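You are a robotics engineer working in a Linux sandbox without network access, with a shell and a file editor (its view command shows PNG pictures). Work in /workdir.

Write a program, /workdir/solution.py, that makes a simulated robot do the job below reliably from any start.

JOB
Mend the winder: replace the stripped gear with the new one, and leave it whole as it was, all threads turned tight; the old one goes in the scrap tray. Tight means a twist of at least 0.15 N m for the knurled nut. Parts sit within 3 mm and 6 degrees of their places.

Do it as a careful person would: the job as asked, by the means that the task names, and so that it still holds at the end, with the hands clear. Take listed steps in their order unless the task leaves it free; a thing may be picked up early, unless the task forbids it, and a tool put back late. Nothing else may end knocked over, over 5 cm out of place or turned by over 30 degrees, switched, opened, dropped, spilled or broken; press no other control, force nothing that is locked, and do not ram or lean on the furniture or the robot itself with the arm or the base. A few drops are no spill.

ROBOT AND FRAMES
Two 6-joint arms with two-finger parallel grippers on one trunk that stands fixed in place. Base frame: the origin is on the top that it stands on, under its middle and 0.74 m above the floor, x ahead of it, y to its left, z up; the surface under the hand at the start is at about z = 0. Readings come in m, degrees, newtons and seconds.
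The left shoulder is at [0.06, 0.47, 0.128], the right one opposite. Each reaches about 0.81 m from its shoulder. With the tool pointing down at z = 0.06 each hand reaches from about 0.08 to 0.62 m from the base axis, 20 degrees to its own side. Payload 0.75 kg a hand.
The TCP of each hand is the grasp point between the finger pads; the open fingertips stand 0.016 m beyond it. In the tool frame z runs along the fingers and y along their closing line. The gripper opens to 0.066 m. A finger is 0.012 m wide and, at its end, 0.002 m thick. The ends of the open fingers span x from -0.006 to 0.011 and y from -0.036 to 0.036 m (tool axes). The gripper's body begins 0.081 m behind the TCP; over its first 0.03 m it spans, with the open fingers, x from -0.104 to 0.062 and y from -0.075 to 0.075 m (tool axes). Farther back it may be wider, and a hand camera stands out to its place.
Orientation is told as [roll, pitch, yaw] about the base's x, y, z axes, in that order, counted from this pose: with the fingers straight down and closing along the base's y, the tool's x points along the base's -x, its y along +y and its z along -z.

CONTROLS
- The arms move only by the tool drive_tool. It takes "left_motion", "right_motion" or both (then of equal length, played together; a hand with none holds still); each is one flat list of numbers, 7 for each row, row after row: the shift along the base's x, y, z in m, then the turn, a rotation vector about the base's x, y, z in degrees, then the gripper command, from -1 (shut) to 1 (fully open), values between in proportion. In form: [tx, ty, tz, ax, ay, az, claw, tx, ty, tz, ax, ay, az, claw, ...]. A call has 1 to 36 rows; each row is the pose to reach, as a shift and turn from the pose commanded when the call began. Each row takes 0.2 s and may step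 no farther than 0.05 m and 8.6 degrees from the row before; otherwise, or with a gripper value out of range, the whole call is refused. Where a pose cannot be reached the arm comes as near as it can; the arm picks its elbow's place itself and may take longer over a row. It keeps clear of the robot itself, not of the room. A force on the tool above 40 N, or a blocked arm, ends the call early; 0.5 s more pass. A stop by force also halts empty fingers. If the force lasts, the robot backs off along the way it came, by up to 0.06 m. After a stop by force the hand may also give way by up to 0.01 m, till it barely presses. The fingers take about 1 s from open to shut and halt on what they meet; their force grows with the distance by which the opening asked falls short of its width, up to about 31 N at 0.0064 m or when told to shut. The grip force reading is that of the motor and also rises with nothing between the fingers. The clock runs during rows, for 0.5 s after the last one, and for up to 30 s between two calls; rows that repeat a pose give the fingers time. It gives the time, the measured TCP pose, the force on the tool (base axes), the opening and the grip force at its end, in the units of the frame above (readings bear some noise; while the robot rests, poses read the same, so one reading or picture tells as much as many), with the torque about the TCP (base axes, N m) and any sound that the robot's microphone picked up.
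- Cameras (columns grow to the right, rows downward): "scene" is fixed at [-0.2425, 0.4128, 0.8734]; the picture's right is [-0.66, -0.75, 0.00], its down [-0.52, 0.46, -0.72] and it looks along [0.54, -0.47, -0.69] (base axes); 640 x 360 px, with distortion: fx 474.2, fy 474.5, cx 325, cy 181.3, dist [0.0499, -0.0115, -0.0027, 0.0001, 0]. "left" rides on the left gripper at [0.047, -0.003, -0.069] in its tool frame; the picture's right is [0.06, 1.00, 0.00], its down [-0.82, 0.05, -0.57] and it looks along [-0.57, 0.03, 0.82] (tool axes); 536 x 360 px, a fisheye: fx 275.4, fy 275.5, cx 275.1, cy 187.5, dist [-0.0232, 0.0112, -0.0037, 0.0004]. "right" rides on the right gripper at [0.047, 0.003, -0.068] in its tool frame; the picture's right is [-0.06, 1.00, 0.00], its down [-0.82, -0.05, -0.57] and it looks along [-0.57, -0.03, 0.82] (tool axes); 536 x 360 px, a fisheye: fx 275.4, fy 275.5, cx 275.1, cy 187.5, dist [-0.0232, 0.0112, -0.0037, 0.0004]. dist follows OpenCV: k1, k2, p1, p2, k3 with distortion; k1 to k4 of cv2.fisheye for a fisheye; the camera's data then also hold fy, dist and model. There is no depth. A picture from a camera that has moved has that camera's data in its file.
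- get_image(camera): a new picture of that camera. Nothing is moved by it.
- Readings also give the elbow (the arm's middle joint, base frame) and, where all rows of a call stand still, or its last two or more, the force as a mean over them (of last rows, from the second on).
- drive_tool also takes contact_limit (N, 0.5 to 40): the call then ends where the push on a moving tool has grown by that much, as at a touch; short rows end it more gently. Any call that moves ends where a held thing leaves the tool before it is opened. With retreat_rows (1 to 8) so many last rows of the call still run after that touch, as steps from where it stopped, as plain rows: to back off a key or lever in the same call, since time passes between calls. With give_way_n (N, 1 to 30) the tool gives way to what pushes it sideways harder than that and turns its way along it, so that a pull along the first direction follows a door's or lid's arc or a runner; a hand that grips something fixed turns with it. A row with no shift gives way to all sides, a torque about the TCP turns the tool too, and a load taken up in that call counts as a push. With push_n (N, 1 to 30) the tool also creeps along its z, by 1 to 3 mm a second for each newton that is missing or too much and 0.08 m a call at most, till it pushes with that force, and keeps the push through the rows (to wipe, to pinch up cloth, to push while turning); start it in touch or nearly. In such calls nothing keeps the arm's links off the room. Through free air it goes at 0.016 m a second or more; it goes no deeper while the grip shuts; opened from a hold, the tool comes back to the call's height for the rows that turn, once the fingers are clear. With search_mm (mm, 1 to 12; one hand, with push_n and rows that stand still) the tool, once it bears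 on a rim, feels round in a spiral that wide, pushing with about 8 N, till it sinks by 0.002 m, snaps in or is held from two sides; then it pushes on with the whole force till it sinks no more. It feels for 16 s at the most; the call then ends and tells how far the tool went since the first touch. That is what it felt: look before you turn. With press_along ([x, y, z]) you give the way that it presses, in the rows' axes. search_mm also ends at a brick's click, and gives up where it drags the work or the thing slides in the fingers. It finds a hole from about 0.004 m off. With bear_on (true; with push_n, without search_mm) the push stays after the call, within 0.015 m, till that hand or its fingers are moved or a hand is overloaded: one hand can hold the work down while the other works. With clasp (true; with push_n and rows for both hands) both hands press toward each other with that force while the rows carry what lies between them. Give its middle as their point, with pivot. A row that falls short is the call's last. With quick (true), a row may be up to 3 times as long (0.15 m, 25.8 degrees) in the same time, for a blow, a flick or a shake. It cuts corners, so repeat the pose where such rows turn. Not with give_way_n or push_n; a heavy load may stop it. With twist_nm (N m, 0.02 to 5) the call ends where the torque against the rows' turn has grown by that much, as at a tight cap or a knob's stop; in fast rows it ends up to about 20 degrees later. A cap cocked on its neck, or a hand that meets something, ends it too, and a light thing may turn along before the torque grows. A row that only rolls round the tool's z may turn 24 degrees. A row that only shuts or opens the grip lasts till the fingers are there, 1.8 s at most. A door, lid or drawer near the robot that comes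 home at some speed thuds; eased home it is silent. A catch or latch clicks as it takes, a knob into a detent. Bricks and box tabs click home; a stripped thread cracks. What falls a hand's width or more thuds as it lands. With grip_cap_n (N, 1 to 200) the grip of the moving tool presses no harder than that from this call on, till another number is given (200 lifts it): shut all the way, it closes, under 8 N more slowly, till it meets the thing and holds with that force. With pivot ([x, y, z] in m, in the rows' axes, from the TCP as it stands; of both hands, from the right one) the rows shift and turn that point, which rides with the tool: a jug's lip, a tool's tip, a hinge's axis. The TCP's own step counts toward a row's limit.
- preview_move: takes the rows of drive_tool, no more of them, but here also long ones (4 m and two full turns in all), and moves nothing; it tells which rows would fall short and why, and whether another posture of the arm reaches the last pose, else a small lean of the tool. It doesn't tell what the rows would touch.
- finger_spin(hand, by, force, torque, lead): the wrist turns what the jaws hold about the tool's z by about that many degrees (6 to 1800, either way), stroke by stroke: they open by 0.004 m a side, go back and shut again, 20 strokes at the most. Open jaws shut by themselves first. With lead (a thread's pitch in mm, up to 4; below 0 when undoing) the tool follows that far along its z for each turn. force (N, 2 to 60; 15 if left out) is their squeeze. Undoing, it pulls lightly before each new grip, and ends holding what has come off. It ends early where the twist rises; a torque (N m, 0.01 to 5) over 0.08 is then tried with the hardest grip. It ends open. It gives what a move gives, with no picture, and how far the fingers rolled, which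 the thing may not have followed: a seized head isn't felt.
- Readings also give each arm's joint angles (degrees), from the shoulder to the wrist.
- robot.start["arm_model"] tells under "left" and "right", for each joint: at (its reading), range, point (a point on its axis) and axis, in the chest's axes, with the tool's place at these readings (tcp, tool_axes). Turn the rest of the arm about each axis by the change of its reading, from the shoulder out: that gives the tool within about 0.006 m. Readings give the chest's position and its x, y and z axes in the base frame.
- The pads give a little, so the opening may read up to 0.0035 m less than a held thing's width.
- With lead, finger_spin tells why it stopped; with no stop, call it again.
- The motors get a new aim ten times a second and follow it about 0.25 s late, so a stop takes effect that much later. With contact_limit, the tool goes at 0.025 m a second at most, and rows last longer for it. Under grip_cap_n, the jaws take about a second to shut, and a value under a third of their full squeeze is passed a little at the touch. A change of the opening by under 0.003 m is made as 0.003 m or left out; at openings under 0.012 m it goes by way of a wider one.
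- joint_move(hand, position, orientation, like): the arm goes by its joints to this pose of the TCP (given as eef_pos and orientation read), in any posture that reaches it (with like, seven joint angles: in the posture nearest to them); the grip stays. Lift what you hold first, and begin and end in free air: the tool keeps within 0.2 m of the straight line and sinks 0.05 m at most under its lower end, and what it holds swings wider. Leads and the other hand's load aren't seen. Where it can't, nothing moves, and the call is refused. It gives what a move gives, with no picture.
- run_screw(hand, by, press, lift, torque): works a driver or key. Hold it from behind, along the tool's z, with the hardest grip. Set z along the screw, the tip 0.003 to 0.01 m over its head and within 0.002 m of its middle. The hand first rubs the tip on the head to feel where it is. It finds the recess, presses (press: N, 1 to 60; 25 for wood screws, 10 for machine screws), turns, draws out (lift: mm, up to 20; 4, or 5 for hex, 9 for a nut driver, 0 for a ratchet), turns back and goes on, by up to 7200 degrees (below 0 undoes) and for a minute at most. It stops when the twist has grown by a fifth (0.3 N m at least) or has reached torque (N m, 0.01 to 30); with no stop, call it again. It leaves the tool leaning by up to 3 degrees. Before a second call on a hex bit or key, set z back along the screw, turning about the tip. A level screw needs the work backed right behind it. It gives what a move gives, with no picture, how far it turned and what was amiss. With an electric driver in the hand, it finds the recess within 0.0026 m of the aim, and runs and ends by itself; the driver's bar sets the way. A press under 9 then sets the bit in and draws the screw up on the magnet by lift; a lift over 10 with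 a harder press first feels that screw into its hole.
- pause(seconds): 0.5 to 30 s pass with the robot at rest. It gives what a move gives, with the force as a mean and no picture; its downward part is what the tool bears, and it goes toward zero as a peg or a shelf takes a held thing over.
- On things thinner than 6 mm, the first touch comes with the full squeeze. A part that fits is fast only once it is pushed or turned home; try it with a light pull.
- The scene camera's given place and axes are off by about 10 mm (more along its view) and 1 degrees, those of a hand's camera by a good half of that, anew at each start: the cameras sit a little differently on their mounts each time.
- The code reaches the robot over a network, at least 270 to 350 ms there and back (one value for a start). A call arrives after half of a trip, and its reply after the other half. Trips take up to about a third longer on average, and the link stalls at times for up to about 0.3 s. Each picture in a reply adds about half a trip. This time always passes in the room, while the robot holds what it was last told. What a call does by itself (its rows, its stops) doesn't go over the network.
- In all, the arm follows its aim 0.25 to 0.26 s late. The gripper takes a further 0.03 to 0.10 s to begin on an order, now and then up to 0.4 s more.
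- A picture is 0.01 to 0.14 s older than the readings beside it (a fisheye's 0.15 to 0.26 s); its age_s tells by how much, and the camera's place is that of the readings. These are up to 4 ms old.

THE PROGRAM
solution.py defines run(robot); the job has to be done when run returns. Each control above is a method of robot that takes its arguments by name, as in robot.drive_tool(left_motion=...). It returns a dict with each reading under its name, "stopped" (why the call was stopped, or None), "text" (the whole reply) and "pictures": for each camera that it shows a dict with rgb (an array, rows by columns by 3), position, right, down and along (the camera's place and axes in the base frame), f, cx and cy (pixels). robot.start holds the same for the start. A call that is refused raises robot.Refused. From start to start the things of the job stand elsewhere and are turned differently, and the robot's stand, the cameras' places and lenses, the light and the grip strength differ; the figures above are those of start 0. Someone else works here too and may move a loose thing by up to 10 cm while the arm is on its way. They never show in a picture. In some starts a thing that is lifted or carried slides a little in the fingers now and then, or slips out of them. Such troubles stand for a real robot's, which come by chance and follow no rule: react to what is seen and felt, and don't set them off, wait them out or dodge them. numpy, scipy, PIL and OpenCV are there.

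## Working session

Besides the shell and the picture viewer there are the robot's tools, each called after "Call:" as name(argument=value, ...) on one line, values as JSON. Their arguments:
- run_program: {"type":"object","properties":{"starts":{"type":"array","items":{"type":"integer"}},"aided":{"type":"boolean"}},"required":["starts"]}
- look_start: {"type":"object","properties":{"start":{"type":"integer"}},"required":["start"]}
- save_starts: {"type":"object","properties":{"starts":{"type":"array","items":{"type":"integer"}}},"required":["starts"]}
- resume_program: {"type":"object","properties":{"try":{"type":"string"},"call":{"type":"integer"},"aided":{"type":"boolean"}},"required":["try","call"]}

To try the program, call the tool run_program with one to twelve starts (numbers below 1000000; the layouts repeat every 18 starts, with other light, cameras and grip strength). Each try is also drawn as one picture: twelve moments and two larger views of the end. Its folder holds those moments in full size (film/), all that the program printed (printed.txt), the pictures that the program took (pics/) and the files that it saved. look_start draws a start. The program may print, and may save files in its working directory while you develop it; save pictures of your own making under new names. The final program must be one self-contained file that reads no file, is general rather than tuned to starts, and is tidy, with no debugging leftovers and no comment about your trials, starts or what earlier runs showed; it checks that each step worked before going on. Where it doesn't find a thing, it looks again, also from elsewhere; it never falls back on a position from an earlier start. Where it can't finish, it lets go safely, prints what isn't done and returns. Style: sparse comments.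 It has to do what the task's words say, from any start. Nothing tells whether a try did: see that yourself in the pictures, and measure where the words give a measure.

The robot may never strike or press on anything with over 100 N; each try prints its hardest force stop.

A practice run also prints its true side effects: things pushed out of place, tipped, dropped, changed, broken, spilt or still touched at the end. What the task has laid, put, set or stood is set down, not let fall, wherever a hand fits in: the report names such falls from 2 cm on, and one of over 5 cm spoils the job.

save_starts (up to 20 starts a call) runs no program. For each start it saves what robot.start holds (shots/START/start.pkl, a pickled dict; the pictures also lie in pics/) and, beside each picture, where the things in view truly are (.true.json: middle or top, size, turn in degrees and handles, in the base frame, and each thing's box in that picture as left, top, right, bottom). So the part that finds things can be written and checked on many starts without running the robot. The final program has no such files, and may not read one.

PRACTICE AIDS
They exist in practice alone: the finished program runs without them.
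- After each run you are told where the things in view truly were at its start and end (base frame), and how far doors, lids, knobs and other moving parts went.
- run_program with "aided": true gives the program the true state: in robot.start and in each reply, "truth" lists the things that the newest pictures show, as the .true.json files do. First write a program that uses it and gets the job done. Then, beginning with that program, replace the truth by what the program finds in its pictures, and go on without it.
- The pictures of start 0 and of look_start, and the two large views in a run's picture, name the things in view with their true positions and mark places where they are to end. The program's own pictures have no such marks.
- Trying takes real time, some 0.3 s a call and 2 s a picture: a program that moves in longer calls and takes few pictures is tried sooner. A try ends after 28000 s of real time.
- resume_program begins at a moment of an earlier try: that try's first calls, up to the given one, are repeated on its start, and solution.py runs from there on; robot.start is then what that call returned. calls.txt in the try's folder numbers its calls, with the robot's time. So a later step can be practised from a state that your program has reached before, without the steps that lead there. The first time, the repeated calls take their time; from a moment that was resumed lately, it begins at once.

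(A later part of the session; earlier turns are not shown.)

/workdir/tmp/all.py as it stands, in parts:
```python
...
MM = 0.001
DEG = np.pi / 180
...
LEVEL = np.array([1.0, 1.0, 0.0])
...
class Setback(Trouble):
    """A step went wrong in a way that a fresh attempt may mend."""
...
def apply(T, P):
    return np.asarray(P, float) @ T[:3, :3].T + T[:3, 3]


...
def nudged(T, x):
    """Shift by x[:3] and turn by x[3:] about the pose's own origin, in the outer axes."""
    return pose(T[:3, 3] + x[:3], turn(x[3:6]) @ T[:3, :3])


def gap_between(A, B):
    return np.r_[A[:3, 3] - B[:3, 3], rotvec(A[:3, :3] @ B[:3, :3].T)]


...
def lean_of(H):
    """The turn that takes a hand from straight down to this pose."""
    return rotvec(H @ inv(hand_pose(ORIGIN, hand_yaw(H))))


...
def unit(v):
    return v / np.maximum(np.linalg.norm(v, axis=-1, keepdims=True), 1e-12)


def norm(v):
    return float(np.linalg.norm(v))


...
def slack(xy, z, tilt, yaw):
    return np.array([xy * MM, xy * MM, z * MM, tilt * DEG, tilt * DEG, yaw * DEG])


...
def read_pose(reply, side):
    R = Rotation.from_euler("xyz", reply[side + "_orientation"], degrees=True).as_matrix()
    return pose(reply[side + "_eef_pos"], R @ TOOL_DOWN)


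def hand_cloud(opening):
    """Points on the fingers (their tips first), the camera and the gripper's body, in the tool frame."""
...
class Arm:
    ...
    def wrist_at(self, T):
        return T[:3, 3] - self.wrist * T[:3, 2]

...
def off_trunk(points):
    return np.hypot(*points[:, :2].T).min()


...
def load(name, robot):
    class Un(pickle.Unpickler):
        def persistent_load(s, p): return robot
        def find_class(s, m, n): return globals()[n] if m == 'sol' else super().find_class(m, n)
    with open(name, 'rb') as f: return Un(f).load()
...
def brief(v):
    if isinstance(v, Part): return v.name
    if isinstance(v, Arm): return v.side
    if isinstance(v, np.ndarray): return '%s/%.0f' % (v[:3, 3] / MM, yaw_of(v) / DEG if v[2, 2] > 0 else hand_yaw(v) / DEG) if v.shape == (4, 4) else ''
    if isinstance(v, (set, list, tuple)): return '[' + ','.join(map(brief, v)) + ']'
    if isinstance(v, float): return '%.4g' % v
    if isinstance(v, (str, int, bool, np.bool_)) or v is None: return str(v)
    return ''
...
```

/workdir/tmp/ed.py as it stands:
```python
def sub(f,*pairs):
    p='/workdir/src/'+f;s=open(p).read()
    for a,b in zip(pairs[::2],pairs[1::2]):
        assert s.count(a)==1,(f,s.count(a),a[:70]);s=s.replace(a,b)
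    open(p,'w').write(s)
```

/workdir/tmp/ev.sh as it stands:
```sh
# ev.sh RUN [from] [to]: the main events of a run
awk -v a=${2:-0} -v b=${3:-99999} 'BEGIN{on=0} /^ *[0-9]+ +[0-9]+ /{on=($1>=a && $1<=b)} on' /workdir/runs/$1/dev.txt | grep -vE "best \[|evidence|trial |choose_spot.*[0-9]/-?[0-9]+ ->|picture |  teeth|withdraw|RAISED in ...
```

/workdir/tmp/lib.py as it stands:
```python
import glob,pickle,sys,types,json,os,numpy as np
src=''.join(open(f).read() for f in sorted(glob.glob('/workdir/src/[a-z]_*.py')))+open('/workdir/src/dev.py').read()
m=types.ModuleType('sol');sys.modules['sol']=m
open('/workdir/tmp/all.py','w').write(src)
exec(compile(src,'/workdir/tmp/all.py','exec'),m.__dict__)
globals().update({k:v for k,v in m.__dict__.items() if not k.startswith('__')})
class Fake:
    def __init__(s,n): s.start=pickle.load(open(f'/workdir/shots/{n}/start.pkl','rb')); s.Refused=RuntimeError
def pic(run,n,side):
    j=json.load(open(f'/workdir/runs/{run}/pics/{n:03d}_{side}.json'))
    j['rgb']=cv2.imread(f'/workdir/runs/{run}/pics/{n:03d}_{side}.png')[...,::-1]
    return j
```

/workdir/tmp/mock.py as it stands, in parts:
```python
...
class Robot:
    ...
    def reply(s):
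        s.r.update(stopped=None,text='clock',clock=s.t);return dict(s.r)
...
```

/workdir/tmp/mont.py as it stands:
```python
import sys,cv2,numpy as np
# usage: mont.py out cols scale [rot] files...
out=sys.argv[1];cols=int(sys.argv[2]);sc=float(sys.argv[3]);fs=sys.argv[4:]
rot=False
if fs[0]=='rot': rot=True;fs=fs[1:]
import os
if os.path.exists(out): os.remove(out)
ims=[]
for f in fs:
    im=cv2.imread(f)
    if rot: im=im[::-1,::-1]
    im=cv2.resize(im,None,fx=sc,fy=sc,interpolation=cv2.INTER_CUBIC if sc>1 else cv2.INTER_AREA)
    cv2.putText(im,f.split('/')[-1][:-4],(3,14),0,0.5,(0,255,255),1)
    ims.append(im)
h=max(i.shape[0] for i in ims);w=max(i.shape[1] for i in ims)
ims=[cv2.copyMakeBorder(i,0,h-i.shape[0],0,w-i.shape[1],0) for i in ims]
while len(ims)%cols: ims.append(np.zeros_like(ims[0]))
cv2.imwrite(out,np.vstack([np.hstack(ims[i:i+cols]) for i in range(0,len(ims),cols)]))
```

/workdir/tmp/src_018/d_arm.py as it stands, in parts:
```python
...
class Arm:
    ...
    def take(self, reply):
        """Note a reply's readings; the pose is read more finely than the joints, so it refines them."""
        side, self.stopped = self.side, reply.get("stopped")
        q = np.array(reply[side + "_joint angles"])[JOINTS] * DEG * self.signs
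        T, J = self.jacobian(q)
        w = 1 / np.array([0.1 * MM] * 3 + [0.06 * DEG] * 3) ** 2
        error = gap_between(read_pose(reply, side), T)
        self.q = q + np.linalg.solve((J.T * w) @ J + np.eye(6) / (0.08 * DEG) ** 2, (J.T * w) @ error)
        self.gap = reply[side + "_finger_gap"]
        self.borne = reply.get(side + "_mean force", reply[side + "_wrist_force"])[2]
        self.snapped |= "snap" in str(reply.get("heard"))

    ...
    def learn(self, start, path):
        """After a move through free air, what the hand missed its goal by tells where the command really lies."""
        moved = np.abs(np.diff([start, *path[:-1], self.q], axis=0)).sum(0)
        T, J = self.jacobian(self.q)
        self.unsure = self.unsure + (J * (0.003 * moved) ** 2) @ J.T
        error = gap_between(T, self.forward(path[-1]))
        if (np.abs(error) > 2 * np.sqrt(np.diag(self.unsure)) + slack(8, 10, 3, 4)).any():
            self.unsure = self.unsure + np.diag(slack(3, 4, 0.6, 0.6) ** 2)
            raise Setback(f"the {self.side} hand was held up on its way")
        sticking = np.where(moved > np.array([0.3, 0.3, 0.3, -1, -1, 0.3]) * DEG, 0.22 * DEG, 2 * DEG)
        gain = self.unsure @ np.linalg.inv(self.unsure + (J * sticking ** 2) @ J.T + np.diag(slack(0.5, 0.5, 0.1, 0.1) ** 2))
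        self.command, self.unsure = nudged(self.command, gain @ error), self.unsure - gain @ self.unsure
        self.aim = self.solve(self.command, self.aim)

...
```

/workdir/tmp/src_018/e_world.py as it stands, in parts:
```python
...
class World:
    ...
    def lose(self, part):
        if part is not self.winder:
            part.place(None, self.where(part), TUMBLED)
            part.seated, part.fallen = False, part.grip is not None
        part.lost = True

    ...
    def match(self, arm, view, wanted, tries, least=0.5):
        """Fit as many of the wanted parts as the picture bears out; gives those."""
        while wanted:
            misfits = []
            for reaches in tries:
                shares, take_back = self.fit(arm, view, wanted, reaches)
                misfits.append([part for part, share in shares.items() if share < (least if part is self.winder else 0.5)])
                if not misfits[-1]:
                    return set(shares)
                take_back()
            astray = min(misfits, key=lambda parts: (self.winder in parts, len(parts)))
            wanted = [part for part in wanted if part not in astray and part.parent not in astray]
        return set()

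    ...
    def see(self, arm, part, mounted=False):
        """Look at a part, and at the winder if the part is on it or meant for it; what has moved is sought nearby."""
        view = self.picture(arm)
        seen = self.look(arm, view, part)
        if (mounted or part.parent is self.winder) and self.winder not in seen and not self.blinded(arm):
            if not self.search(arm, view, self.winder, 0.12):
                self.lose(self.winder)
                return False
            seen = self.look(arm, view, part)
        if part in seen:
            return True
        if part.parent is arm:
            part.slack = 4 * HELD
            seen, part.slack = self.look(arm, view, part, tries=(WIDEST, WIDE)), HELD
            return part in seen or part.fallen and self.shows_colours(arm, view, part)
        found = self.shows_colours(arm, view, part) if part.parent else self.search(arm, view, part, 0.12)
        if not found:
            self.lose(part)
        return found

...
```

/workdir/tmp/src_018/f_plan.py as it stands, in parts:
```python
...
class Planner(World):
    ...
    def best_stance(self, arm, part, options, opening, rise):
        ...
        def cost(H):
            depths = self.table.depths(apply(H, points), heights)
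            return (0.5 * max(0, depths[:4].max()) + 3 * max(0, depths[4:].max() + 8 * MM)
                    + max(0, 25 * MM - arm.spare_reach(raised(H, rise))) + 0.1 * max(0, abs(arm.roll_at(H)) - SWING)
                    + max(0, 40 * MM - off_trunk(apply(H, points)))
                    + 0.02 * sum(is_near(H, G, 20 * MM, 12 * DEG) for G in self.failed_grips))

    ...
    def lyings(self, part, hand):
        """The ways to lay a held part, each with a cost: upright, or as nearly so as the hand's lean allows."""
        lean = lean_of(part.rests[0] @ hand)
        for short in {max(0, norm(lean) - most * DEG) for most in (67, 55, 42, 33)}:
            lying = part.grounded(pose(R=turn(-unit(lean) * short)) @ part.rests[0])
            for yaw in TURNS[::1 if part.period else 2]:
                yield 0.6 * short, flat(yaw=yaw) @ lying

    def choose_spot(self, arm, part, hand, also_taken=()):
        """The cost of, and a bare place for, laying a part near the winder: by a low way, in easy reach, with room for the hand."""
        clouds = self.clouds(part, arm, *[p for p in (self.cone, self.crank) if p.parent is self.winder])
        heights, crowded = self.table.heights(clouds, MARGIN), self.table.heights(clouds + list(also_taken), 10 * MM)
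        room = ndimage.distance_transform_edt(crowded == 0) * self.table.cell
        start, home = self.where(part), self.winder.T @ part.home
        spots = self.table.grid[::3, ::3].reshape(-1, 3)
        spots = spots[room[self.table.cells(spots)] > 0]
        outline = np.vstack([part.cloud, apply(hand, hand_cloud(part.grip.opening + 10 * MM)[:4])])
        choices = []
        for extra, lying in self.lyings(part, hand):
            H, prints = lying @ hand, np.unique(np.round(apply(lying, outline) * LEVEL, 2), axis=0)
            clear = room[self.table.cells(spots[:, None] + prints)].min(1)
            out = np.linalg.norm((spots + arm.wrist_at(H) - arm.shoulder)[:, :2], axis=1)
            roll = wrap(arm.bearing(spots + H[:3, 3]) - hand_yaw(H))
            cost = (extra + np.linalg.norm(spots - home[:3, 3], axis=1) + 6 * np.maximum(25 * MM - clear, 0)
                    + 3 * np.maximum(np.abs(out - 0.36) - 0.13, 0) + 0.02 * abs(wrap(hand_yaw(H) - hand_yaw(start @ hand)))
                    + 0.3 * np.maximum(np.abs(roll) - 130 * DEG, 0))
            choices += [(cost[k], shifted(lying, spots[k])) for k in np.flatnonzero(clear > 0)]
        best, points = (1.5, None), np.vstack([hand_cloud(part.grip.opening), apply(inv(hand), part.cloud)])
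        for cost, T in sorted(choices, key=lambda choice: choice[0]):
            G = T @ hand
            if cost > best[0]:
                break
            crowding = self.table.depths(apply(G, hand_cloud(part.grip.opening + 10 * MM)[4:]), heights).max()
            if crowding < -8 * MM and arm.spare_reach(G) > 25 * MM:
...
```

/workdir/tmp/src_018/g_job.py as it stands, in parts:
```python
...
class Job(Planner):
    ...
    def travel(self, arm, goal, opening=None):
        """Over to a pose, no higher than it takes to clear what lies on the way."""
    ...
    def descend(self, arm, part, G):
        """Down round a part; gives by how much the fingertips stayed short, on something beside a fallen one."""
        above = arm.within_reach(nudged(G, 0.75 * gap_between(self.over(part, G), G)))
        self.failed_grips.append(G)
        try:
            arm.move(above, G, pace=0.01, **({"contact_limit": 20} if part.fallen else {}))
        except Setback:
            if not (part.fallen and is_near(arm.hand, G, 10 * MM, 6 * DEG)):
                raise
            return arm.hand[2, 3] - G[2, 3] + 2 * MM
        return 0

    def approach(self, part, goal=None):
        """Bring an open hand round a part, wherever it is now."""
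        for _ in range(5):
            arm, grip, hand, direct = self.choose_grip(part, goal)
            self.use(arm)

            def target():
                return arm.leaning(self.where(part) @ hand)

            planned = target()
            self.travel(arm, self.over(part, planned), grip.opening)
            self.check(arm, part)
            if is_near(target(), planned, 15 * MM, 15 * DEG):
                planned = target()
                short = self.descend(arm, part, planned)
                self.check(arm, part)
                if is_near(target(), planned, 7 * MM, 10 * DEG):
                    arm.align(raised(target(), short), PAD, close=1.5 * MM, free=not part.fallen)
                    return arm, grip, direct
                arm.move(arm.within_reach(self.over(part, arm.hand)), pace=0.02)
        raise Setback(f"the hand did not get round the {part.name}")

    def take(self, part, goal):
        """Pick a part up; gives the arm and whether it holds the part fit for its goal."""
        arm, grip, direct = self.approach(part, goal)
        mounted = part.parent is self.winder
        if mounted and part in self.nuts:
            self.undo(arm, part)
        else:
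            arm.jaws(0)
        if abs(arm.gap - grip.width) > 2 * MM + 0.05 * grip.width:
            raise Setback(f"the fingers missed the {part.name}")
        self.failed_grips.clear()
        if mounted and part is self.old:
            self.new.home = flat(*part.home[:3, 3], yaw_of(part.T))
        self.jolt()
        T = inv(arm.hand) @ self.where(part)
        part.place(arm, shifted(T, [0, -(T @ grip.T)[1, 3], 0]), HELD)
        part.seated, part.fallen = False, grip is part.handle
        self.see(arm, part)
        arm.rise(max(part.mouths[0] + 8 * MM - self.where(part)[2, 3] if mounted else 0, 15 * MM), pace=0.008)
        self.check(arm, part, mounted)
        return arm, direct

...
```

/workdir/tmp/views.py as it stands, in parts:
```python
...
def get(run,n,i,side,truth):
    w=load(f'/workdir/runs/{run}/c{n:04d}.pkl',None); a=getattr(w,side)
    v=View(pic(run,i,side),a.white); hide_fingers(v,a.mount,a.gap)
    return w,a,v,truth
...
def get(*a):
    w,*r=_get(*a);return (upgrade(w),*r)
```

View /workdir/runs/018_start61/film.png

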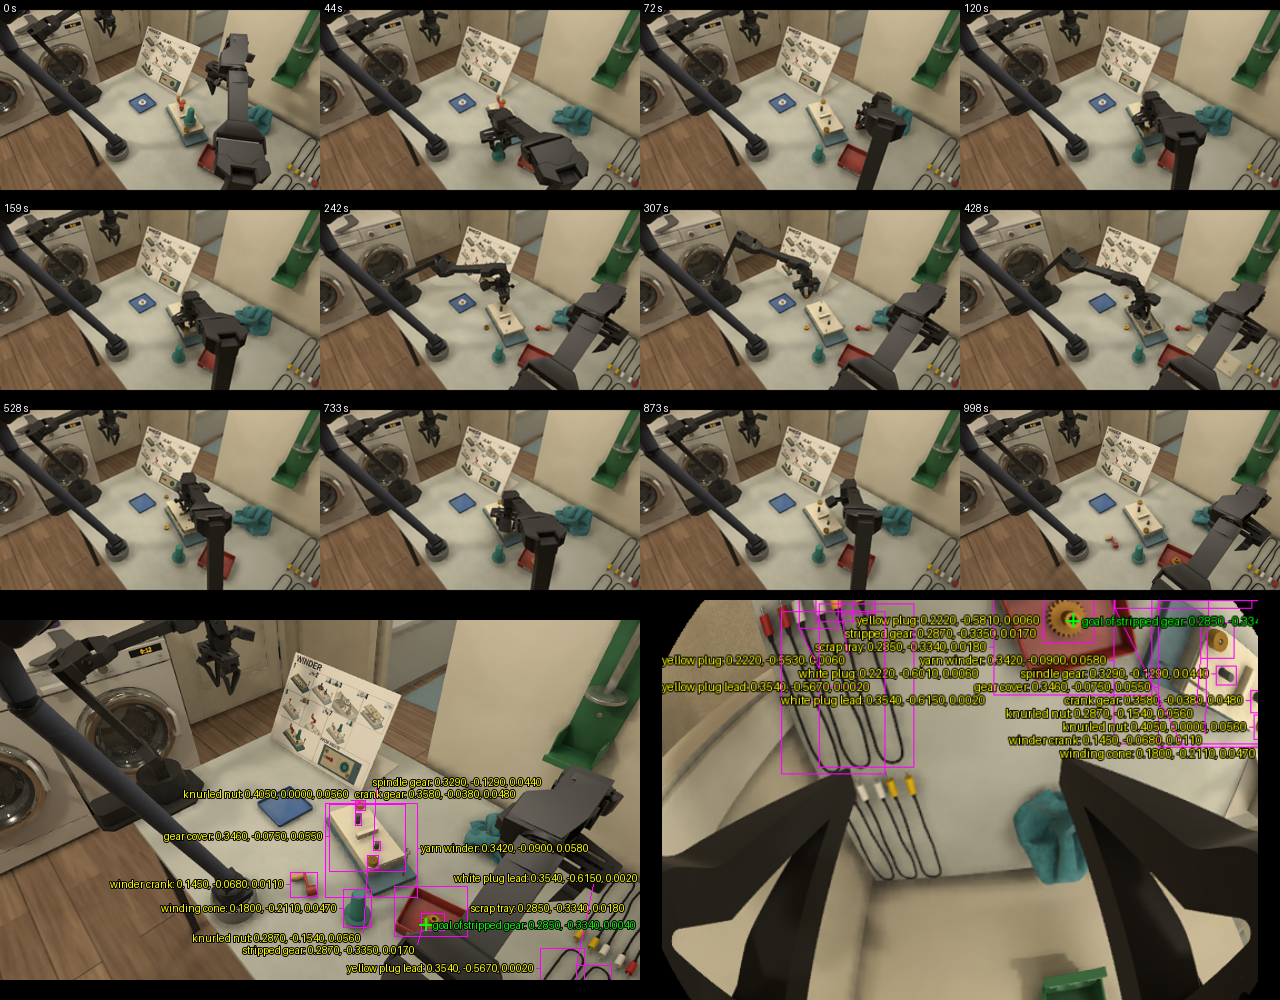

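```bash
cd /workdir && export PYTHONPATH=$PYTHONPATH:tmp && grep -h "out of reach" runs/01[3-8]*/dev.txt | cut -c1-700; cat > tmp/t.py <<'EOF'
from views import *
log=load('/workdir/runs/018_start61/log.pkl',None)
w=load('/workdir/runs/018_start61/c0414.pkl',None);a=w.right;C=a.command
for n,name,k,r in log[414:420]:
    if name!='drive_tool':continue
    m=np.array(k['right_motion']).reshape(-1,7)
    if n==415:
        for i,row in enumerate(m[:12]):
            T=nudged(C,np.r_[row[:3],row[3:6]*DEG]);P=apply(T,hand_cloud(.034));print(i+1,brief(T),lean_of(T)/DEG,'off trunk %.0f'%(off_trunk(P)/MM),P[np.hypot(*P[:,:2].T).argmin()]/MM,a.wrist_at(T)/MM)
    C=nudged(C,np.r_[m[-1,:3],m[-1,3:6]*DEG]);print(n,len(m),gap_between(read_pose(r,'right'),C)/U,r['stopped'])
EOF
python tmp/t.py
```

```text
 193   420        !! drive_tool {} ["right hand out of reach, approached as far as the arm can: row 12 (row 12: the arm would meet the robot's body; short by 0.003 m and 0.0 degrees)", 'stops so far: 3, the hardest at 49 N', 'stopped in row 12 (right hand): the force on the tool passed its limit at 40 N (the readings are from after the stop); the commanded pose is now the measured one'] stopped in row 12 (right hand): the force on the tool passed its limit at 40 N (the readings are from after the stop); the commanded pose is now the measured one
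  60   145      !! drive_tool {} ["right hand out of reach, approached as far as the arm can: row 12 (row 12: the arm would meet the robot's body; short by 0.032 m and 7.0 degrees)"] 
  64   152      !! drive_tool {} ["right hand out of reach, approached as far as the arm can: row 10 (row 10: the arm would meet the robot's body; short by 0.004 m and 1.0 degrees)"] 
  68   161      !! drive_tool {} ["right hand out of reach, approached as far as the arm can: row 11 (row 11: the arm would meet the robot's body; short by 0.004 m and 0.0 degrees)"] 
  73   168      !! drive_tool {} ["right hand out of reach, approached as far as the arm can: row 3 (row 3: the arm would meet the robot's body; short by 0.014 m and 7.0 degrees)"] 
  74   170    !! drive_tool {} ["right hand out of reach, approached as far as the arm can: row 6 (row 6: the arm would meet the robot's body; short by 0.01 m and 4.0 degrees)"] 
  76   172    !! drive_tool {} ["right hand out of reach, approached as far as the arm can: row 1 (row 1: the arm would meet the robot's body; short by 0.012 m and 7.0 degrees)"] 
  77   175      !! drive_tool {} ["right hand out of reach, approached as far as the arm can: row 12 (row 12: the arm would meet the robot's body; short by 0.011 m and 8.0 degrees)", 'heard: pop'] 
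  79   178      !! drive_tool {} ["right hand out of reach, approached as far as the arm can: row 1 (row 1: the arm would meet the robot's body; short by 0.008 m and 8.0 degrees)"] 
  80   179    !! drive_tool {} ["right hand out of reach, approached as far as the arm can: row 3 (row 3: the arm would meet the robot's body; short by 0.002 m and 3.0 degrees)"] 
  82   181    !! drive_tool {} ["right hand out of reach, approached as far as the arm can: row 1 (row 1: the arm would meet the robot's body; short by 0.003 m and 7.0 degrees)"] 
  83   182      !! drive_tool {} ["right hand out of reach, approached as far as the arm can: row 1 (row 1: the arm would meet the robot's body; short by 0.028 m and 7.0 degrees)"] 
  85   185      !! drive_tool {} ["right hand out of reach, approached as far as the arm can: row 5 (row 5: the arm would meet the robot's body; short by 0.004 m and 6.0 degrees)"] 
  86   187    !! drive_tool {} ["right hand out of reach, approached as far as the arm can: row 4 (row 4: the arm would meet the robot's body; short by 0.004 m and 6.0 degrees)"] 
  88   189    !! drive_tool {} ["right hand out of reach, approached as far as the arm can: row 1 (row 1: the arm would meet the robot's body; short by 0.002 m and 6.0 degrees)"] 
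  89   190      !! drive_tool {} ["right hand out of reach, approached as far as the arm can: row 1 (row 1: the arm would meet the robot's body; short by 0.029 m and 7.0 degrees)"] 
  91   193      !! drive_tool {} ["right hand out of reach, approached as far as the arm can: row 6 (row 6: the arm would meet the robot's body; short by 0.005 m and 7.0 degrees)"] 
  94   200    !! drive_tool {} ['right hand out of reach, approached as far as the arm can: row 5 (row 5: joint 6 at its end (1 is at the shoulder); short by 0.004 m and 9.0 degrees)'] 
  95   202      !! drive_tool {} ['right hand out of reach, approached as far as the arm can: row 1 (row 1: joint 6 at its end (1 is at the shoulder); short by 0.004 m and 7.0 degrees)'] 
 100   213      !! drive_tool {} ["right hand out of reach, approached as far as the arm can: row 23 (row 23: the arm would meet the robot's body; short by 0.004 m and 4.0 degrees)"] 
 106   224      !! drive_tool {} ["right hand out of reach, approached as far as the arm can: row 1 (row 1: the arm would meet the robot's body; short by 0.004 m and 7.0 degrees)"] 
 107   225      !! drive_tool {} ["right hand out of reach, approached as far as the arm can: row 4 (row 4: the arm would meet the robot's body; short by 0.001 m and 3.0 degrees)"] 
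 109   227      !! drive_tool {} ["right hand out of reach, approached as far as the arm can: row 1 (row 1: the arm would meet the robot's body; short by 0.001 m and 7.0 degrees)"] 
 415   929      !! drive_tool {} ["right hand out of reach, approached as far as the arm can: row 7 (row 7: the arm would meet the robot's body; short by 0.018 m and 9.0 degrees)"] 
1 [159.7 -71.9  98.9]/130 [-3.1 -5.6  0. ] off trunk 51 [ 42.5 -28.9 166.5] [140.1 -61.  297.3]
2 [157.6 -65.8  93.4]/133 [ -5.8 -10.8   0. ] off trunk 42 [ 32.6 -26.7 148.3] [120.1 -45.7 288.6]
3 [155.4 -59.7  88.1]/136 [ -8.5 -16.    0. ] off trunk 35 [ 24.2 -25.2 130. ] [100.4 -30.7 277.9]
4 [153.1 -53.5  82.7]/140 [-11.1 -21.2   0. ] off trunk 20 [  8.3 -18.2 237.3] [ 81.2 -15.8 265.2]
5 [150.7 -47.5  82.9]/144 [-13.8 -26.4  -0. ] off trunk 13 [ -7.5 -10.8 223.3] [ 62.8  -1.4 256.2]
6 [148.2 -41.5  82.8]/148 [-16.5 -31.6   0. ] off trunk 22 [-21.8  -3.  208.1] [ 45.2  12.5 245.2]
7 [145.7 -35.2  67.7]/151 [-19.2 -36.7   0. ] off trunk 18 [  6.3 -17.  124.7] [ 28.6  26.2 217.5]
8 [145.7 -35.2  67.7]/151 [-19.2 -36.7   0. ] off trunk 18 [  6.3 -17.  124.7] [ 28.6  26.2 217.5]
9 [145.7 -35.2  67.7]/151 [-19.2 -36.7   0. ] off trunk 18 [  6.3 -17.  124.7] [ 28.6  26.2 217.5]
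10 [147.1 -36.7  71.6]/150 [-19.1 -36.5   0. ] off trunk 20 [  7.8 -17.9 128.8] [ 30.5  24.2 221.9]
415 10 [  5.3 -10.    8.8   4.8   5.8  -3.6] None
416 3 [ 0.9 -6.9 -2.1  3.6  5.4 -2.9] None
417 1 [ 0.9 -7.3 -2.1  3.5  5.4 -2.8] None
418 5 [-0.4 -9.8 -4.9  3.3  5.6 -3.1] None
419 14 [-1.  -5.9  3.9  5.9 -1.1 -3.7] None
420 2 [ 1.3 -4.9  3.2  5.5 -1.  -3.8] None
```

```bash
cd /workdir && export PYTHONPATH=$PYTHONPATH:tmp && python - <<'EOF'
from ed import sub
sub('d_arm.py',
'''            self.unsure = self.unsure + np.diag(slack(3, 4, 0.6, 0.6) ** 2)
''','''            self.unsure = self.unsure + np.diag((error / 2) ** 2)
''',
'''        side, self.stopped = self.side, reply.get("stopped")
''','''        side, self.stopped = self.side, reply.get("stopped")
        if "out of reach" in reply.get("text", ""):
            self.stopped = self.stopped or f"the {side} hand fell short"
''')
sub('g_job.py',
'''        self.failed_grips.append(G)
''','',
'''            planned = target()
            self.travel(arm, self.over''','''            planned = target()
            self.failed_grips.append(planned)
            self.travel(arm, self.over''',
'''            raise Setback(f"the fingers missed the {part.name}")''','''            self.lose(part)
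            raise Setback(f"the fingers missed the {part.name}")''')
sub('f_plan.py',
'''+ max(0, 40 * MM - off_trunk(apply(H, points)))
                    + 0.02 * sum''','''+ 8 * max(0, 40 * MM - off_trunk(apply(H, points)))
                    + 0.03 * sum''',
'''        choices = []
        for extra, lying in self.lyings(part, hand):''','''        cramped = (np.maximum(0.24 - np.linalg.norm(spots, axis=1), 0)
                   + np.maximum(np.linalg.norm(spots - arm.shoulder * LEVEL, axis=1) - 0.42, 0))
        choices = []
        for extra, lying in self.lyings(part, hand):''',
'''+ 0.3 * np.maximum(np.abs(roll) - 130 * DEG, 0))''','''+ 0.3 * np.maximum(np.abs(roll) - 130 * DEG, 0) + 4 * (extra > 0) * cramped)''')
sub('e_world.py',
'''        """Fit as many of the wanted parts as the picture bears out; gives those."""
''','''        """Fit as many of the wanted parts as the picture bears out; gives those."""
        needs = {self.winder: least, self.cover: 0.5 if self.cover.parent else 0.7}
''','(least if part is self.winder else 0.5)','needs.get(part, 0.5)')
EOF
grep -h "text" runs/018_start61/../../start0/*.json 2>/dev/null | head -2; python - <<'EOF'
import pickle
s=pickle.load(open('/workdir/shots/0/start.pkl','rb'));print([k for k in s], 'out of reach' in s.get('text',''))
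EOF
for s in 44 82 49 52 63 71; do echo == $s; grep -h "RAISED in \(take\|put_on\|park\|discard\|tighten\)\|=====" runs/018_start$s/dev.txt | grep -B1 RAISED | grep -v '^--' | cut -c1-100; done
```

```text
['stopped', 'text', 'clock', 'left_eef_pos', 'left_orientation', 'left_wrist_force', 'left_ft_torque', 'left_finger_gap', 'left_grasp_force', 'left_joint angles', 'left_elbow', 'right_eef_pos', 'right_orientation', 'right_wrist_force', 'right_ft_torque', 'right_finger_gap', 'right_grasp_force', 'right_joint angles', 'right_elbow', 'chest position', 'chest axes', 'pictures', 'arm_model'] False
== 44
 253   564  ===== 10 fit the cone nut
 295   693      RAISED in tighten the cone nut is not where it should be
 295   693    RAISED in put_on the cone nut is not where it should be
 312   753    RAISED in tighten the cone nut is not where it should be
== 82
  29    56  ===== 2 take off the crank
  37    68    RAISED in take the crank is not where it should be
 218   453  ===== 9 fit the crank nut
 267   591      RAISED in tighten the crank nut is not where it should be
 267   591    RAISED in put_on the crank nut is not where it should be
== 49
 255   580  ===== 10 fit the cone nut
 257   584    RAISED in take the cone nut is not where it should be
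== 52
 219   452  ===== 9 fit the crank nut
 276   594      RAISED in tighten the crank nut is not where it should be
 276   594    RAISED in put_on the crank nut is not where it should be
 296   660    RAISED in tighten the work has shifted
 315   717    RAISED in tighten the crank nut is not where it should be
== 63
 139   337  ===== 6 lay the old gear in the scrap tray
 142   348    RAISED in take the old gear is not where it should be
== 71
  10    22  ===== 1 take off the cone
  20    46    RAISED in take the cone is not where it should be
 196   456  ===== 8 fit the cover
 248   533    RAISED in put_on the cover does not go on
 290   600  ===== 9 fit the crank nut
 332   741      RAISED in tighten the crank nut is not where it should be
 332   741    RAISED in put_on the crank nut is not where it should be
 350   797    RAISED in tighten the crank nut is not where it should be
```

```bash
cd /workdir && export PYTHONPATH=$PYTHONPATH:tmp && sh tmp/ev.sh 018_start44 290 298 150; echo; sh tmp/ev.sh 018_start82 262 267; echo; sh tmp/ev.sh 018_start52 272 276;  sh tmp/ev.sh 018_start52 290 296; python tmp/mont.py tmp/a.png 3 0.5 runs/018_start44/s0295.jpg runs/018_start82/s0267.jpg runs/018_start52/s0276.jpg runs/018_start71/s0332.jpg runs/018_start82/s0037.jpg runs/018_start49/s0257.jpg runs/018_start63/s0142.jpg runs/018_start71/s0020.jpg runs/018_start52/s0296.jpg
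```

```text
 292 657 look cone nut winder 0.93 cone nut 0.82
 cone nut: true [77.1 -33.7 57. ] yaw -28 tilt 0 | err [-0.4 0.6 -0.3] yaw 28.0 tilt 0.0
 293 659 align [139.2 -157.4 71.6]/-124 -> 0.001466 miss [0.5 0.5 1.3]
 293 659 set_round right cone nut -> 0.0007981 out 1
 294 693 !! finger_spin {'hand': 'right', 'by': 720, 'force': 20, 'torque': 0.24, 'lead': 1} ['fingers rolled: 346.0', 'strokes: 3', 'stopped: the gri
 294 693 spin 0.24 -> False hand [121.5 -161.4 66. ]/6 lean 0.4 j7 73 Fz 2.1 gap 0.0
 295 693 look cone nut winder 0.50
 cone nut: true [76.2 -33.4 56. ] yaw 66 tilt 0 | err [0.8 0.4 0.7] yaw -66.0 tilt 0.0
 295 693 RAISED in set_round the cone nut is not where it should be
 295 693 RAISED in tighten the cone nut is not where it should be
 295 693 free_hands 
 297 696 jaws 0.018 hand [120.5 -161.6 65.9]/6 lean 0.6 j7 73 Fz 0.6 gap 18.1
 298 698 find cone nut

 262 548 align [253.2 38.1 72.3]/-134 -> 0.001774 miss [-0.6 -1. 0.4]
 262 548 set_round right crank nut -> 0.001877 out 2
 265 558 look crank nut winder 0.82 crank nut 0.72
 crank nut: true [-105.2 32.2 57. ] yaw -149 tilt 0 | err [-0.2 0.9 0.1] yaw 149.0 tilt 0.0
 265 558 align [253.2 38.3 71.8]/-134 -> 0.001579 miss [-0.6 -1.1 -2. ]
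 265 558 set_round right crank nut -> 0.001211 out 1
 266 591 !! finger_spin {'hand': 'right', 'by': 720, 'force': 20, 'torque': 0.24, 'lead': 1} ['fingers rolled: 329.0', 'strokes: 3', 'stopped: the gri
 266 591 spin 0.24 -> False hand [239.5 46.1 68.5]/-56 lean 1.6 j7 125 Fz 0.5 gap 0.0
 267 591 look crank nut winder 0.97
 crank nut: true [-105.1 32.5 56. ] yaw -52 tilt 0 | err [-0.9 0.5 1.1] yaw 52.0 tilt 0.0
 267 591 RAISED in set_round the crank nut is not where it should be
 267 591 RAISED in tighten the crank nut is not where it should be
 267 591 free_hands 

 272 567 align [282.9 36.6 72.1]/-134 -> 0.002512 miss [-1.9 -1.3 -3.4]
 273 568 align [282.9 36.6 72.1]/-134 -> 0.00289 miss [-0.1 0.1 -3.8]
 274 570 align [282.9 36.6 72.1]/-134 -> 0.00192 miss [0.6 -0.2 -1.3]
 274 570 set_round right crank nut -> 0.0016 out 1
 275 594 !! finger_spin {'hand': 'right', 'by': 720, 'force': 20, 'torque': 0.24, 'lead': 1} ['fingers rolled: 256.0', 'strokes: 2', 'stopped: the gri
 275 594 spin 0.24 -> False hand [273.2 44.5 68.5]/-51 lean 1.0 j7 119 Fz 0.7 gap 0.0
 276 594 look crank nut winder 0.87
 crank nut: true [-104.8 32.7 56. ] yaw 96 tilt 0 | err [-1.2 0.3 1.5] yaw -96.0 tilt 0.0
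 276 594 RAISED in set_round the crank nut is not where it should be
 276 594 RAISED in tighten the crank nut is not where it should be
 276 594 free_hands 
 290 628 align [283.4 29. 69.2]/-94 -> 0.001503 miss [0.8 2.2 1.8]
 290 628 tighten right crank nut
 292 632 look crank nut winder 0.81 crank nut 0.80
 crank nut: true [-104.8 32.7 56. ] yaw 96 tilt 0 | err [-0.7 0.3 0.7] yaw -96.0 tilt 0.0
 293 634 align [283.4 29.5 71.5]/-134 -> 0.003122 miss [0.4 1. -4.1]
 294 636 align [283.4 29.5 71.5]/-134 -> 0.002317 miss [0.2 1.6 -1.3]
 294 636 set_round right crank nut -> 0.0007543 out 1
 295 660 !! finger_spin {'hand': 'right', 'by': 720, 'force': 20, 'torque': 0.24, 'lead': 1} ['fingers rolled: 138.0', 'strokes: 3', 'stopped: it turn
 295 660 spin 0.24 -> False hand [278. 19.2 67.3]/77 lean 2.7 j7 -10 Fz -0.1 gap 58.4
 296 660 look crank nut winder 0.84 crank nut 0.93
 crank nut: true [-104.9 34.5 56. ] yaw 93 tilt 0 | err [-0.8 -1.6 -0.7] yaw -93.0 tilt 0.0
 296 660 RAISED in align the work has shifted
 296 660 RAISED in set_round the work has shifted
 296 660 RAISED in tighten the work has shifted
 296 660 free_hands 
```

View /workdir/tmp/a.png

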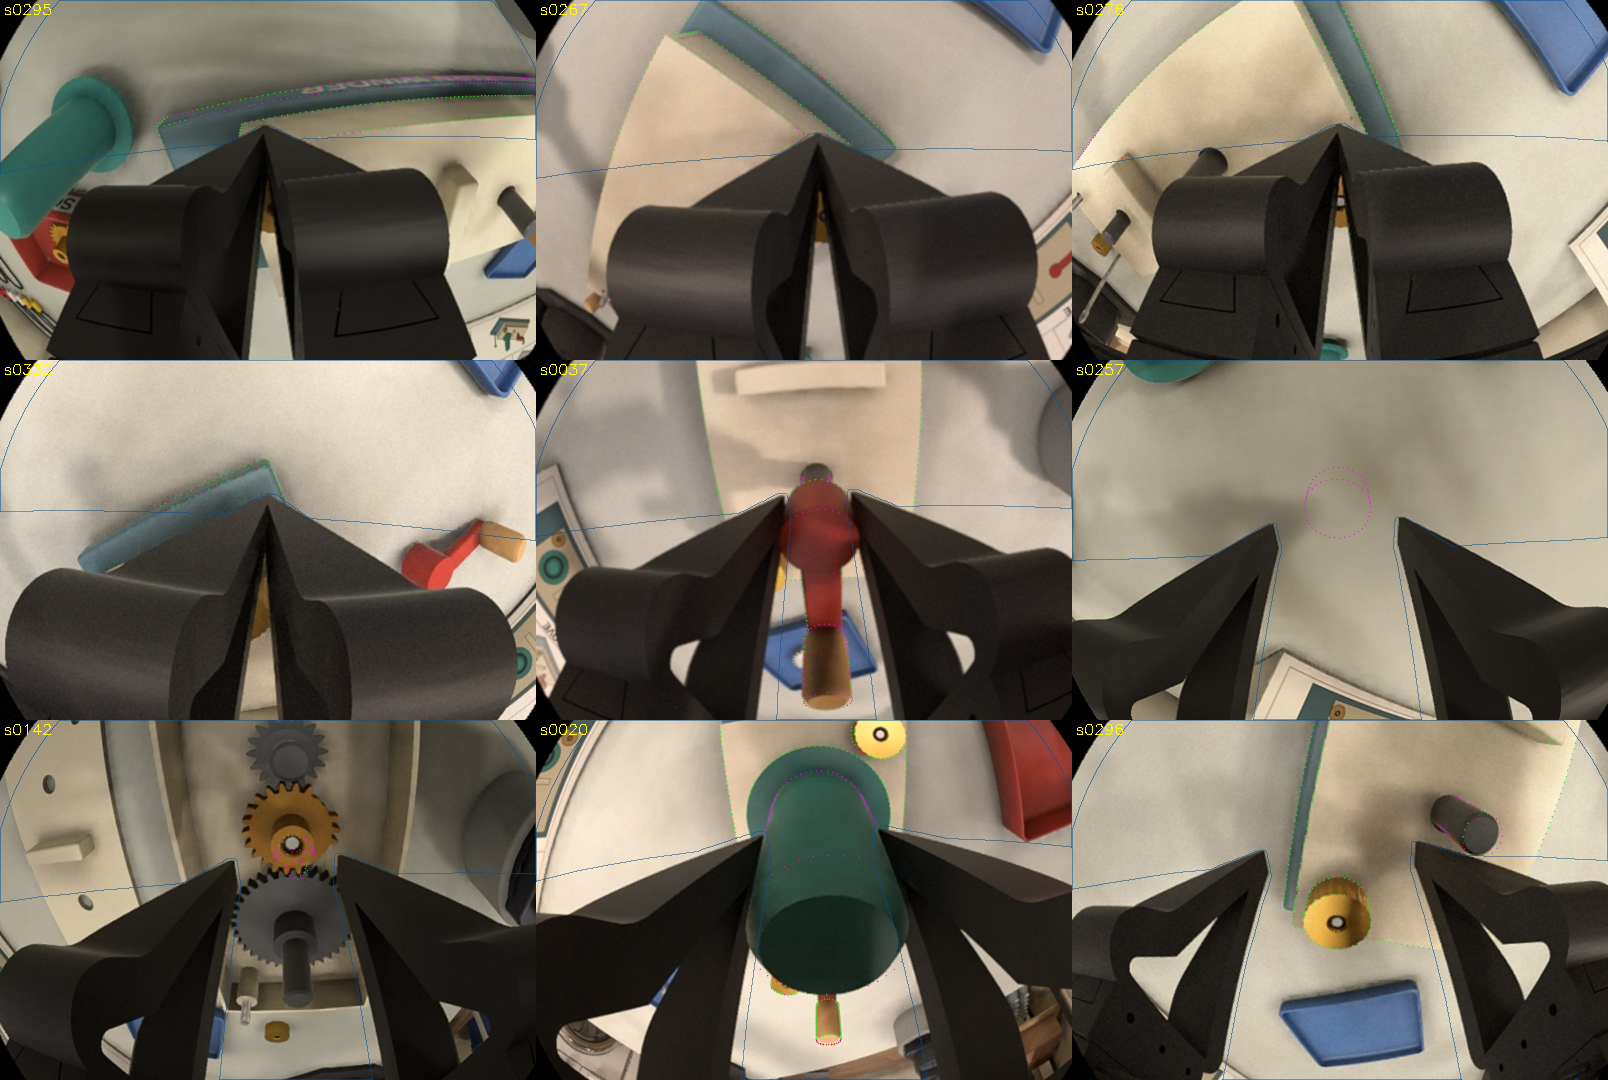

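```bash
cd /workdir && export PYTHONPATH=$PYTHONPATH:tmp && cat > tmp/spins.py <<'EOF'
from views import *
import re
for run in sorted(r for r in os.listdir('/workdir/runs') if r[:3] in sys.argv[1:]):
    if not os.path.exists(f'/workdir/runs/{run}/log.pkl'): continue
    log=load(f'/workdir/runs/{run}/log.pkl',None)
    for i,(n,name,k,r) in enumerate(log):
        if name=='finger_spin':
            s=k['hand'];p=next(x[3] for x in log[i-1::-1] if s+'_eef_pos' in x[3]);A,B=read_pose(p,s),read_pose(r,s)
            sh=np.array([.06,.47*(1 if s=='left' else -1)]);u=unit(A[:2,3]-sh);d=(B-A)[:3,3]/MM
            print(run[:3],run[9:],n,s[0],'R%.0f'%(norm(A[:2,3]-sh)/MM),'rad %.0f tan %.0f z %.0f'%(d[:2]@u,d[1]*u[0]-d[0]*u[1],d[2]),'lean',lean_of(A)[:2]/DEG,lean_of(B)[:2]/DEG,'j7 %.0f %.0f'%(p[s+'_joint angles'][6],r[s+'_joint angles'][6]),'gap %.0f'%(r[s+'_finger_gap']/MM),*re.findall(r'(?:rolled|strokes): (\S+)',r['text']),'%.0fs'%(r['clock']-p['clock']),r['stopped'][:int(os.environ.get('W',38))])
EOF
python tmp/spins.py 017 018; grep -h "finger_spin" runs/018*/dev.txt | sed -E "s/.*\] //" | sed -E 's/[0-9.]+/#/g' | sort | uniq -c
```

```text
017 36 252 l R478 rad 2 tan 3 z -1 lean [-0.4  0.7] [-0.9  0.4] j7 160 -124 gap 40 273.0 3 19s the twist at the wrist rose to the tor
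017 36 298 r R360 rad 2 tan 1 z -2 lean [-1.3 -1.6] [-1.4 -2. ] j7 -160 -44 gap 39 350.0 5 37s the twist at the wrist rose to the tor
017 38 274 l R456 rad 3 tan -0 z -2 lean [ 0.1 -0.5] [-0.7 -0.7] j7 160 -34 gap 38 433.0 4 30s the twist at the wrist rose to the tor
017 38 317 r R369 rad 1 tan -0 z -1 lean [-1.   0.3] [-0.7  0.1] j7 -160 123 gap 40 269.0 3 19s the twist at the wrist rose to the tor
017 39 261 r R539 rad -3 tan 1 z -2 lean [0.3 3.1] [0.2 3.3] j7 -159 5 gap 66 351.0 5 74s the twist at the wrist rose to the tor
017 39 303 r R393 rad -1 tan 1 z -2 lean [0.7 0.9] [0.4 0.7] j7 -159 7 gap 39 343.0 4 28s the twist at the wrist rose to the tor
017 40 257 r R514 rad -2 tan -1 z -7 lean [1.3 0.7] [1.3 0.1] j7 -159 -25 gap 39 311.0 4 30s the twist at the wrist rose to the tor
017 40 339 r R334 rad -1 tan -1 z -2 lean [0.9 0.5] [0.7 0.6] j7 -160 16 gap 66 352.0 4 53s the twist at the wrist rose to the tor
017 41 292 l R512 rad -6 tan -4 z -4 lean [-2.6  0.5] [-2.   1.4] j7 159 31 gap 38 368.0 4 28s the twist at the wrist rose to the tor
017 41 337 r R348 rad 0 tan 1 z -1 lean [-0.5  1. ] [-0.8  1.4] j7 -160 51 gap 39 388.0 4 31s the twist at the wrist rose to the tor
017 43 433 r R585 rad 1 tan 5 z -6 lean [ 1.6 -2.1] [ 1.4 -2.1] j7 -160 46 gap 66 231.0 3 28s the twist at the wrist rose to the tor
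017 43 449 r R584 rad -3 tan -10 z 0 lean [ 1.4 -0.9] [ 0.7 -1.2] j7 -160 -86 gap 38 60.0 2 17s the twist at the wrist rose to the tor
017 43 500 r R389 rad 1 tan 3 z -2 lean [-1.7  1.9] [-1.   1.9] j7 -160 124 gap 39 274.0 3 20s the twist at the wrist rose to the tor
017 48 306 r R546 rad -0 tan 3 z 3 lean [0.7 0.6] [1.  1.5] j7 -160 61 gap 66 329.0 4 60s the twist at the wrist rose to the tor
017 48 351 r R409 rad 0 tan 1 z -6 lean [0.9 0.9] [0.7 1.3] j7 -159 84 gap 66 336.0 5 76s the twist at the wrist rose to the tor
017 51 282 r R531 rad 1 tan -1 z -2 lean [2.9 2.5] [2.8 2.2] j7 -160 20 gap 59 399.0 5 47s the twist at the wrist rose to the tor
017 51 339 r R382 rad -2 tan 0 z -2 lean [0.9 2.8] [1.1 2.5] j7 -160 -14 gap 39 350.0 5 40s the twist at the wrist rose to the tor
017 53 273 l R447 rad 3 tan -1 z -1 lean [-1.2  2. ] [-1.7  2. ] j7 160 -121 gap 39 269.0 3 18s the twist at the wrist rose to the tor
018 44 251 r R523 rad 0 tan 0 z -3 lean [ 1.5 -0.7] [ 1.6 -1.4] j7 -160 -9 gap 59 342.0 4 36s the twist at the wrist rose to the tor
018 44 294 r R328 rad -8 tan 16 z -4 lean [ 1.9 -1.4] [ 2.6 -1.2] j7 -159 73 gap 0 346.0 3 34s the grip shut on nothing
018 44 311 r R330 rad -5 tan -17 z -3 lean [ 3.  -1.5] [ 3.2 -2.5] j7 -160 -81 gap 0 62.0 2 27s the grip shut on nothing
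018 44 328 r R326 rad -4 tan -13 z 2 lean [ 1.8 -1.8] [ 1.9 -3.3] j7 -160 -70 gap 59 134.0 3 29s the twist at the wrist rose to the tor
018 47 328 l R504 rad -0 tan -2 z -3 lean [0.1 1.9] [0.9 2.5] j7 160 18 gap 39 311.0 4 28s the twist at the wrist rose to the tor
018 47 372 r R379 rad -2 tan -4 z -1 lean [-1.3  0.3] [-1.9  0.6] j7 -160 94 gap 39 261.0 3 22s the twist at the wrist rose to the tor
018 49 253 r R503 rad 4 tan 2 z 1 lean [-4.  -1.7] [-2.8 -2.9] j7 -160 -42 gap 66 356.0 4 52s the twist at the wrist rose to the tor
018 49 303 r R315 rad 2 tan 1 z -1 lean [-2.4 -1.8] [-2.1 -3.2] j7 -160 -29 gap 39 368.0 4 29s the twist at the wrist rose to the tor
018 50 486 l R535 rad -0 tan -3 z -3 lean [-1.7  4.4] [-1.4  5. ] j7 160 -17 gap 66 351.0 4 40s the twist at the wrist rose to the tor
018 50 531 r R365 rad 1 tan 3 z -0 lean [-1.3  3.5] [-1.6  2.2] j7 -160 -43 gap 39 350.0 4 28s the twist at the wrist rose to the tor
018 52 275 r R553 rad 3 tan 11 z -5 lean [-0.1  0.9] [0.4 1.3] j7 -160 119 gap 0 256.0 2 24s the grip shut on nothing
018 52 295 r R544 rad -10 tan 1 z -6 lean [-0.3  0.7] [-1.9  1.8] j7 -159 -10 gap 58 138.0 3 24s it turns too hard, or the strokes slip
018 52 314 r R553 rad 1 tan -20 z -4 lean [ 0.4 -0.1] [ 0.7 -1.2] j7 -160 -95 gap 0 40.0 1 21s the grip shut on nothing
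018 52 330 r R552 rad -0 tan -0 z -1 lean [ 0.4 -0.6] [ 0.4 -0.7] j7 -160 -148 gap 38 8.0 2 13s the twist at the wrist rose to the tor
018 52 374 r R384 rad -7 tan 4 z -3 lean [0.4 0. ] [-0.1  0.1] j7 -160 28 gap 39 328.0 4 30s the twist at the wrist rose to the tor
018 55 260 l R425 rad 1 tan -2 z -2 lean [2.1 1.2] [2.7 1.6] j7 160 -14 gap 39 337.0 5 36s the twist at the wrist rose to the tor
018 55 302 r R405 rad 1 tan -0 z -4 lean [1.9 1.5] [1.2 1.1] j7 -160 14 gap 39 337.0 5 36s the twist at the wrist rose to the tor
018 60 269 l R537 rad -1 tan -0 z 1 lean [ 1.2 -2. ] [ 1.6 -2. ] j7 160 -63 gap 39 331.0 4 29s the twist at the wrist rose to the tor
018 60 311 r R373 rad 2 tan -0 z -2 lean [-1.4 -0.8] [-1.9 -1.4] j7 -160 1 gap 40 311.0 5 37s the twist at the wrist rose to the tor
018 61 331 l R579 rad 0 tan -1 z -6 lean [-1.5  1.6] [-1.1  2.3] j7 160 -44 gap 39 351.0 4 29s the twist at the wrist rose to the tor
018 61 373 r R388 rad -2 tan -0 z -2 lean [-1.6  1. ] [-2.5  1. ] j7 -160 -16 gap 38 311.0 4 30s the twist at the wrist rose to the tor
018 63 273 l R377 rad 0 tan -1 z -0 lean [-1.5  2.9] [-1.5  3.4] j7 160 -8 gap 39 348.0 4 30s the twist at the wrist rose to the tor
018 63 316 r R409 rad 6 tan -9 z 0 lean [1.2 2.1] [0.2 2. ] j7 -159 57 gap 59 450.0 6 46s the twist at the wrist rose to the tor
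018 71 331 l R455 rad -20 tan 6 z -12 lean [-0.9  1.6] [2.5 2. ] j7 160 5 gap 0 391.0 4 46s the grip shut on nothing
018 71 349 l R462 rad -8 tan -17 z -3 lean [-1.6  1.6] [-2.   2.3] j7 158 74 gap 0 81.0 2 21s the grip shut on nothing
018 71 366 l R461 rad 1 tan -1 z -1 lean [-1.4  0.4] [-1.9  0.9] j7 160 131 gap 40 43.0 2 16s the twist at the wrist rose to the tor
018 71 408 r R476 rad -11 tan -1 z -2 lean [-1.3  2.3] [-2.8  3.3] j7 -159 -2 gap 39 392.0 4 33s the twist at the wrist rose to the tor
018 82 266 r R558 rad 1 tan 16 z -5 lean [ 2.8 -4.1] [ 3.7 -4.4] j7 -159 125 gap 0 329.0 3 33s the grip shut on nothing
018 82 284 r R550 rad -3 tan 4 z -2 lean [ 2.1 -2.9] [ 3.3 -4.2] j7 -160 -138 gap 39 56.0 3 24s the twist at the wrist rose to the tor
018 82 326 r R359 rad -4 tan -2 z -2 lean [ 2.6 -3.1] [ 1.6 -3.4] j7 -160 -12 gap 39 316.0 4 30s the twist at the wrist rose to the tor
      1 it turns too hard, or the strokes slip, at about # N m
      7 the grip shut on nothing
     22 the twist at the wrist rose to the torque asked for
```

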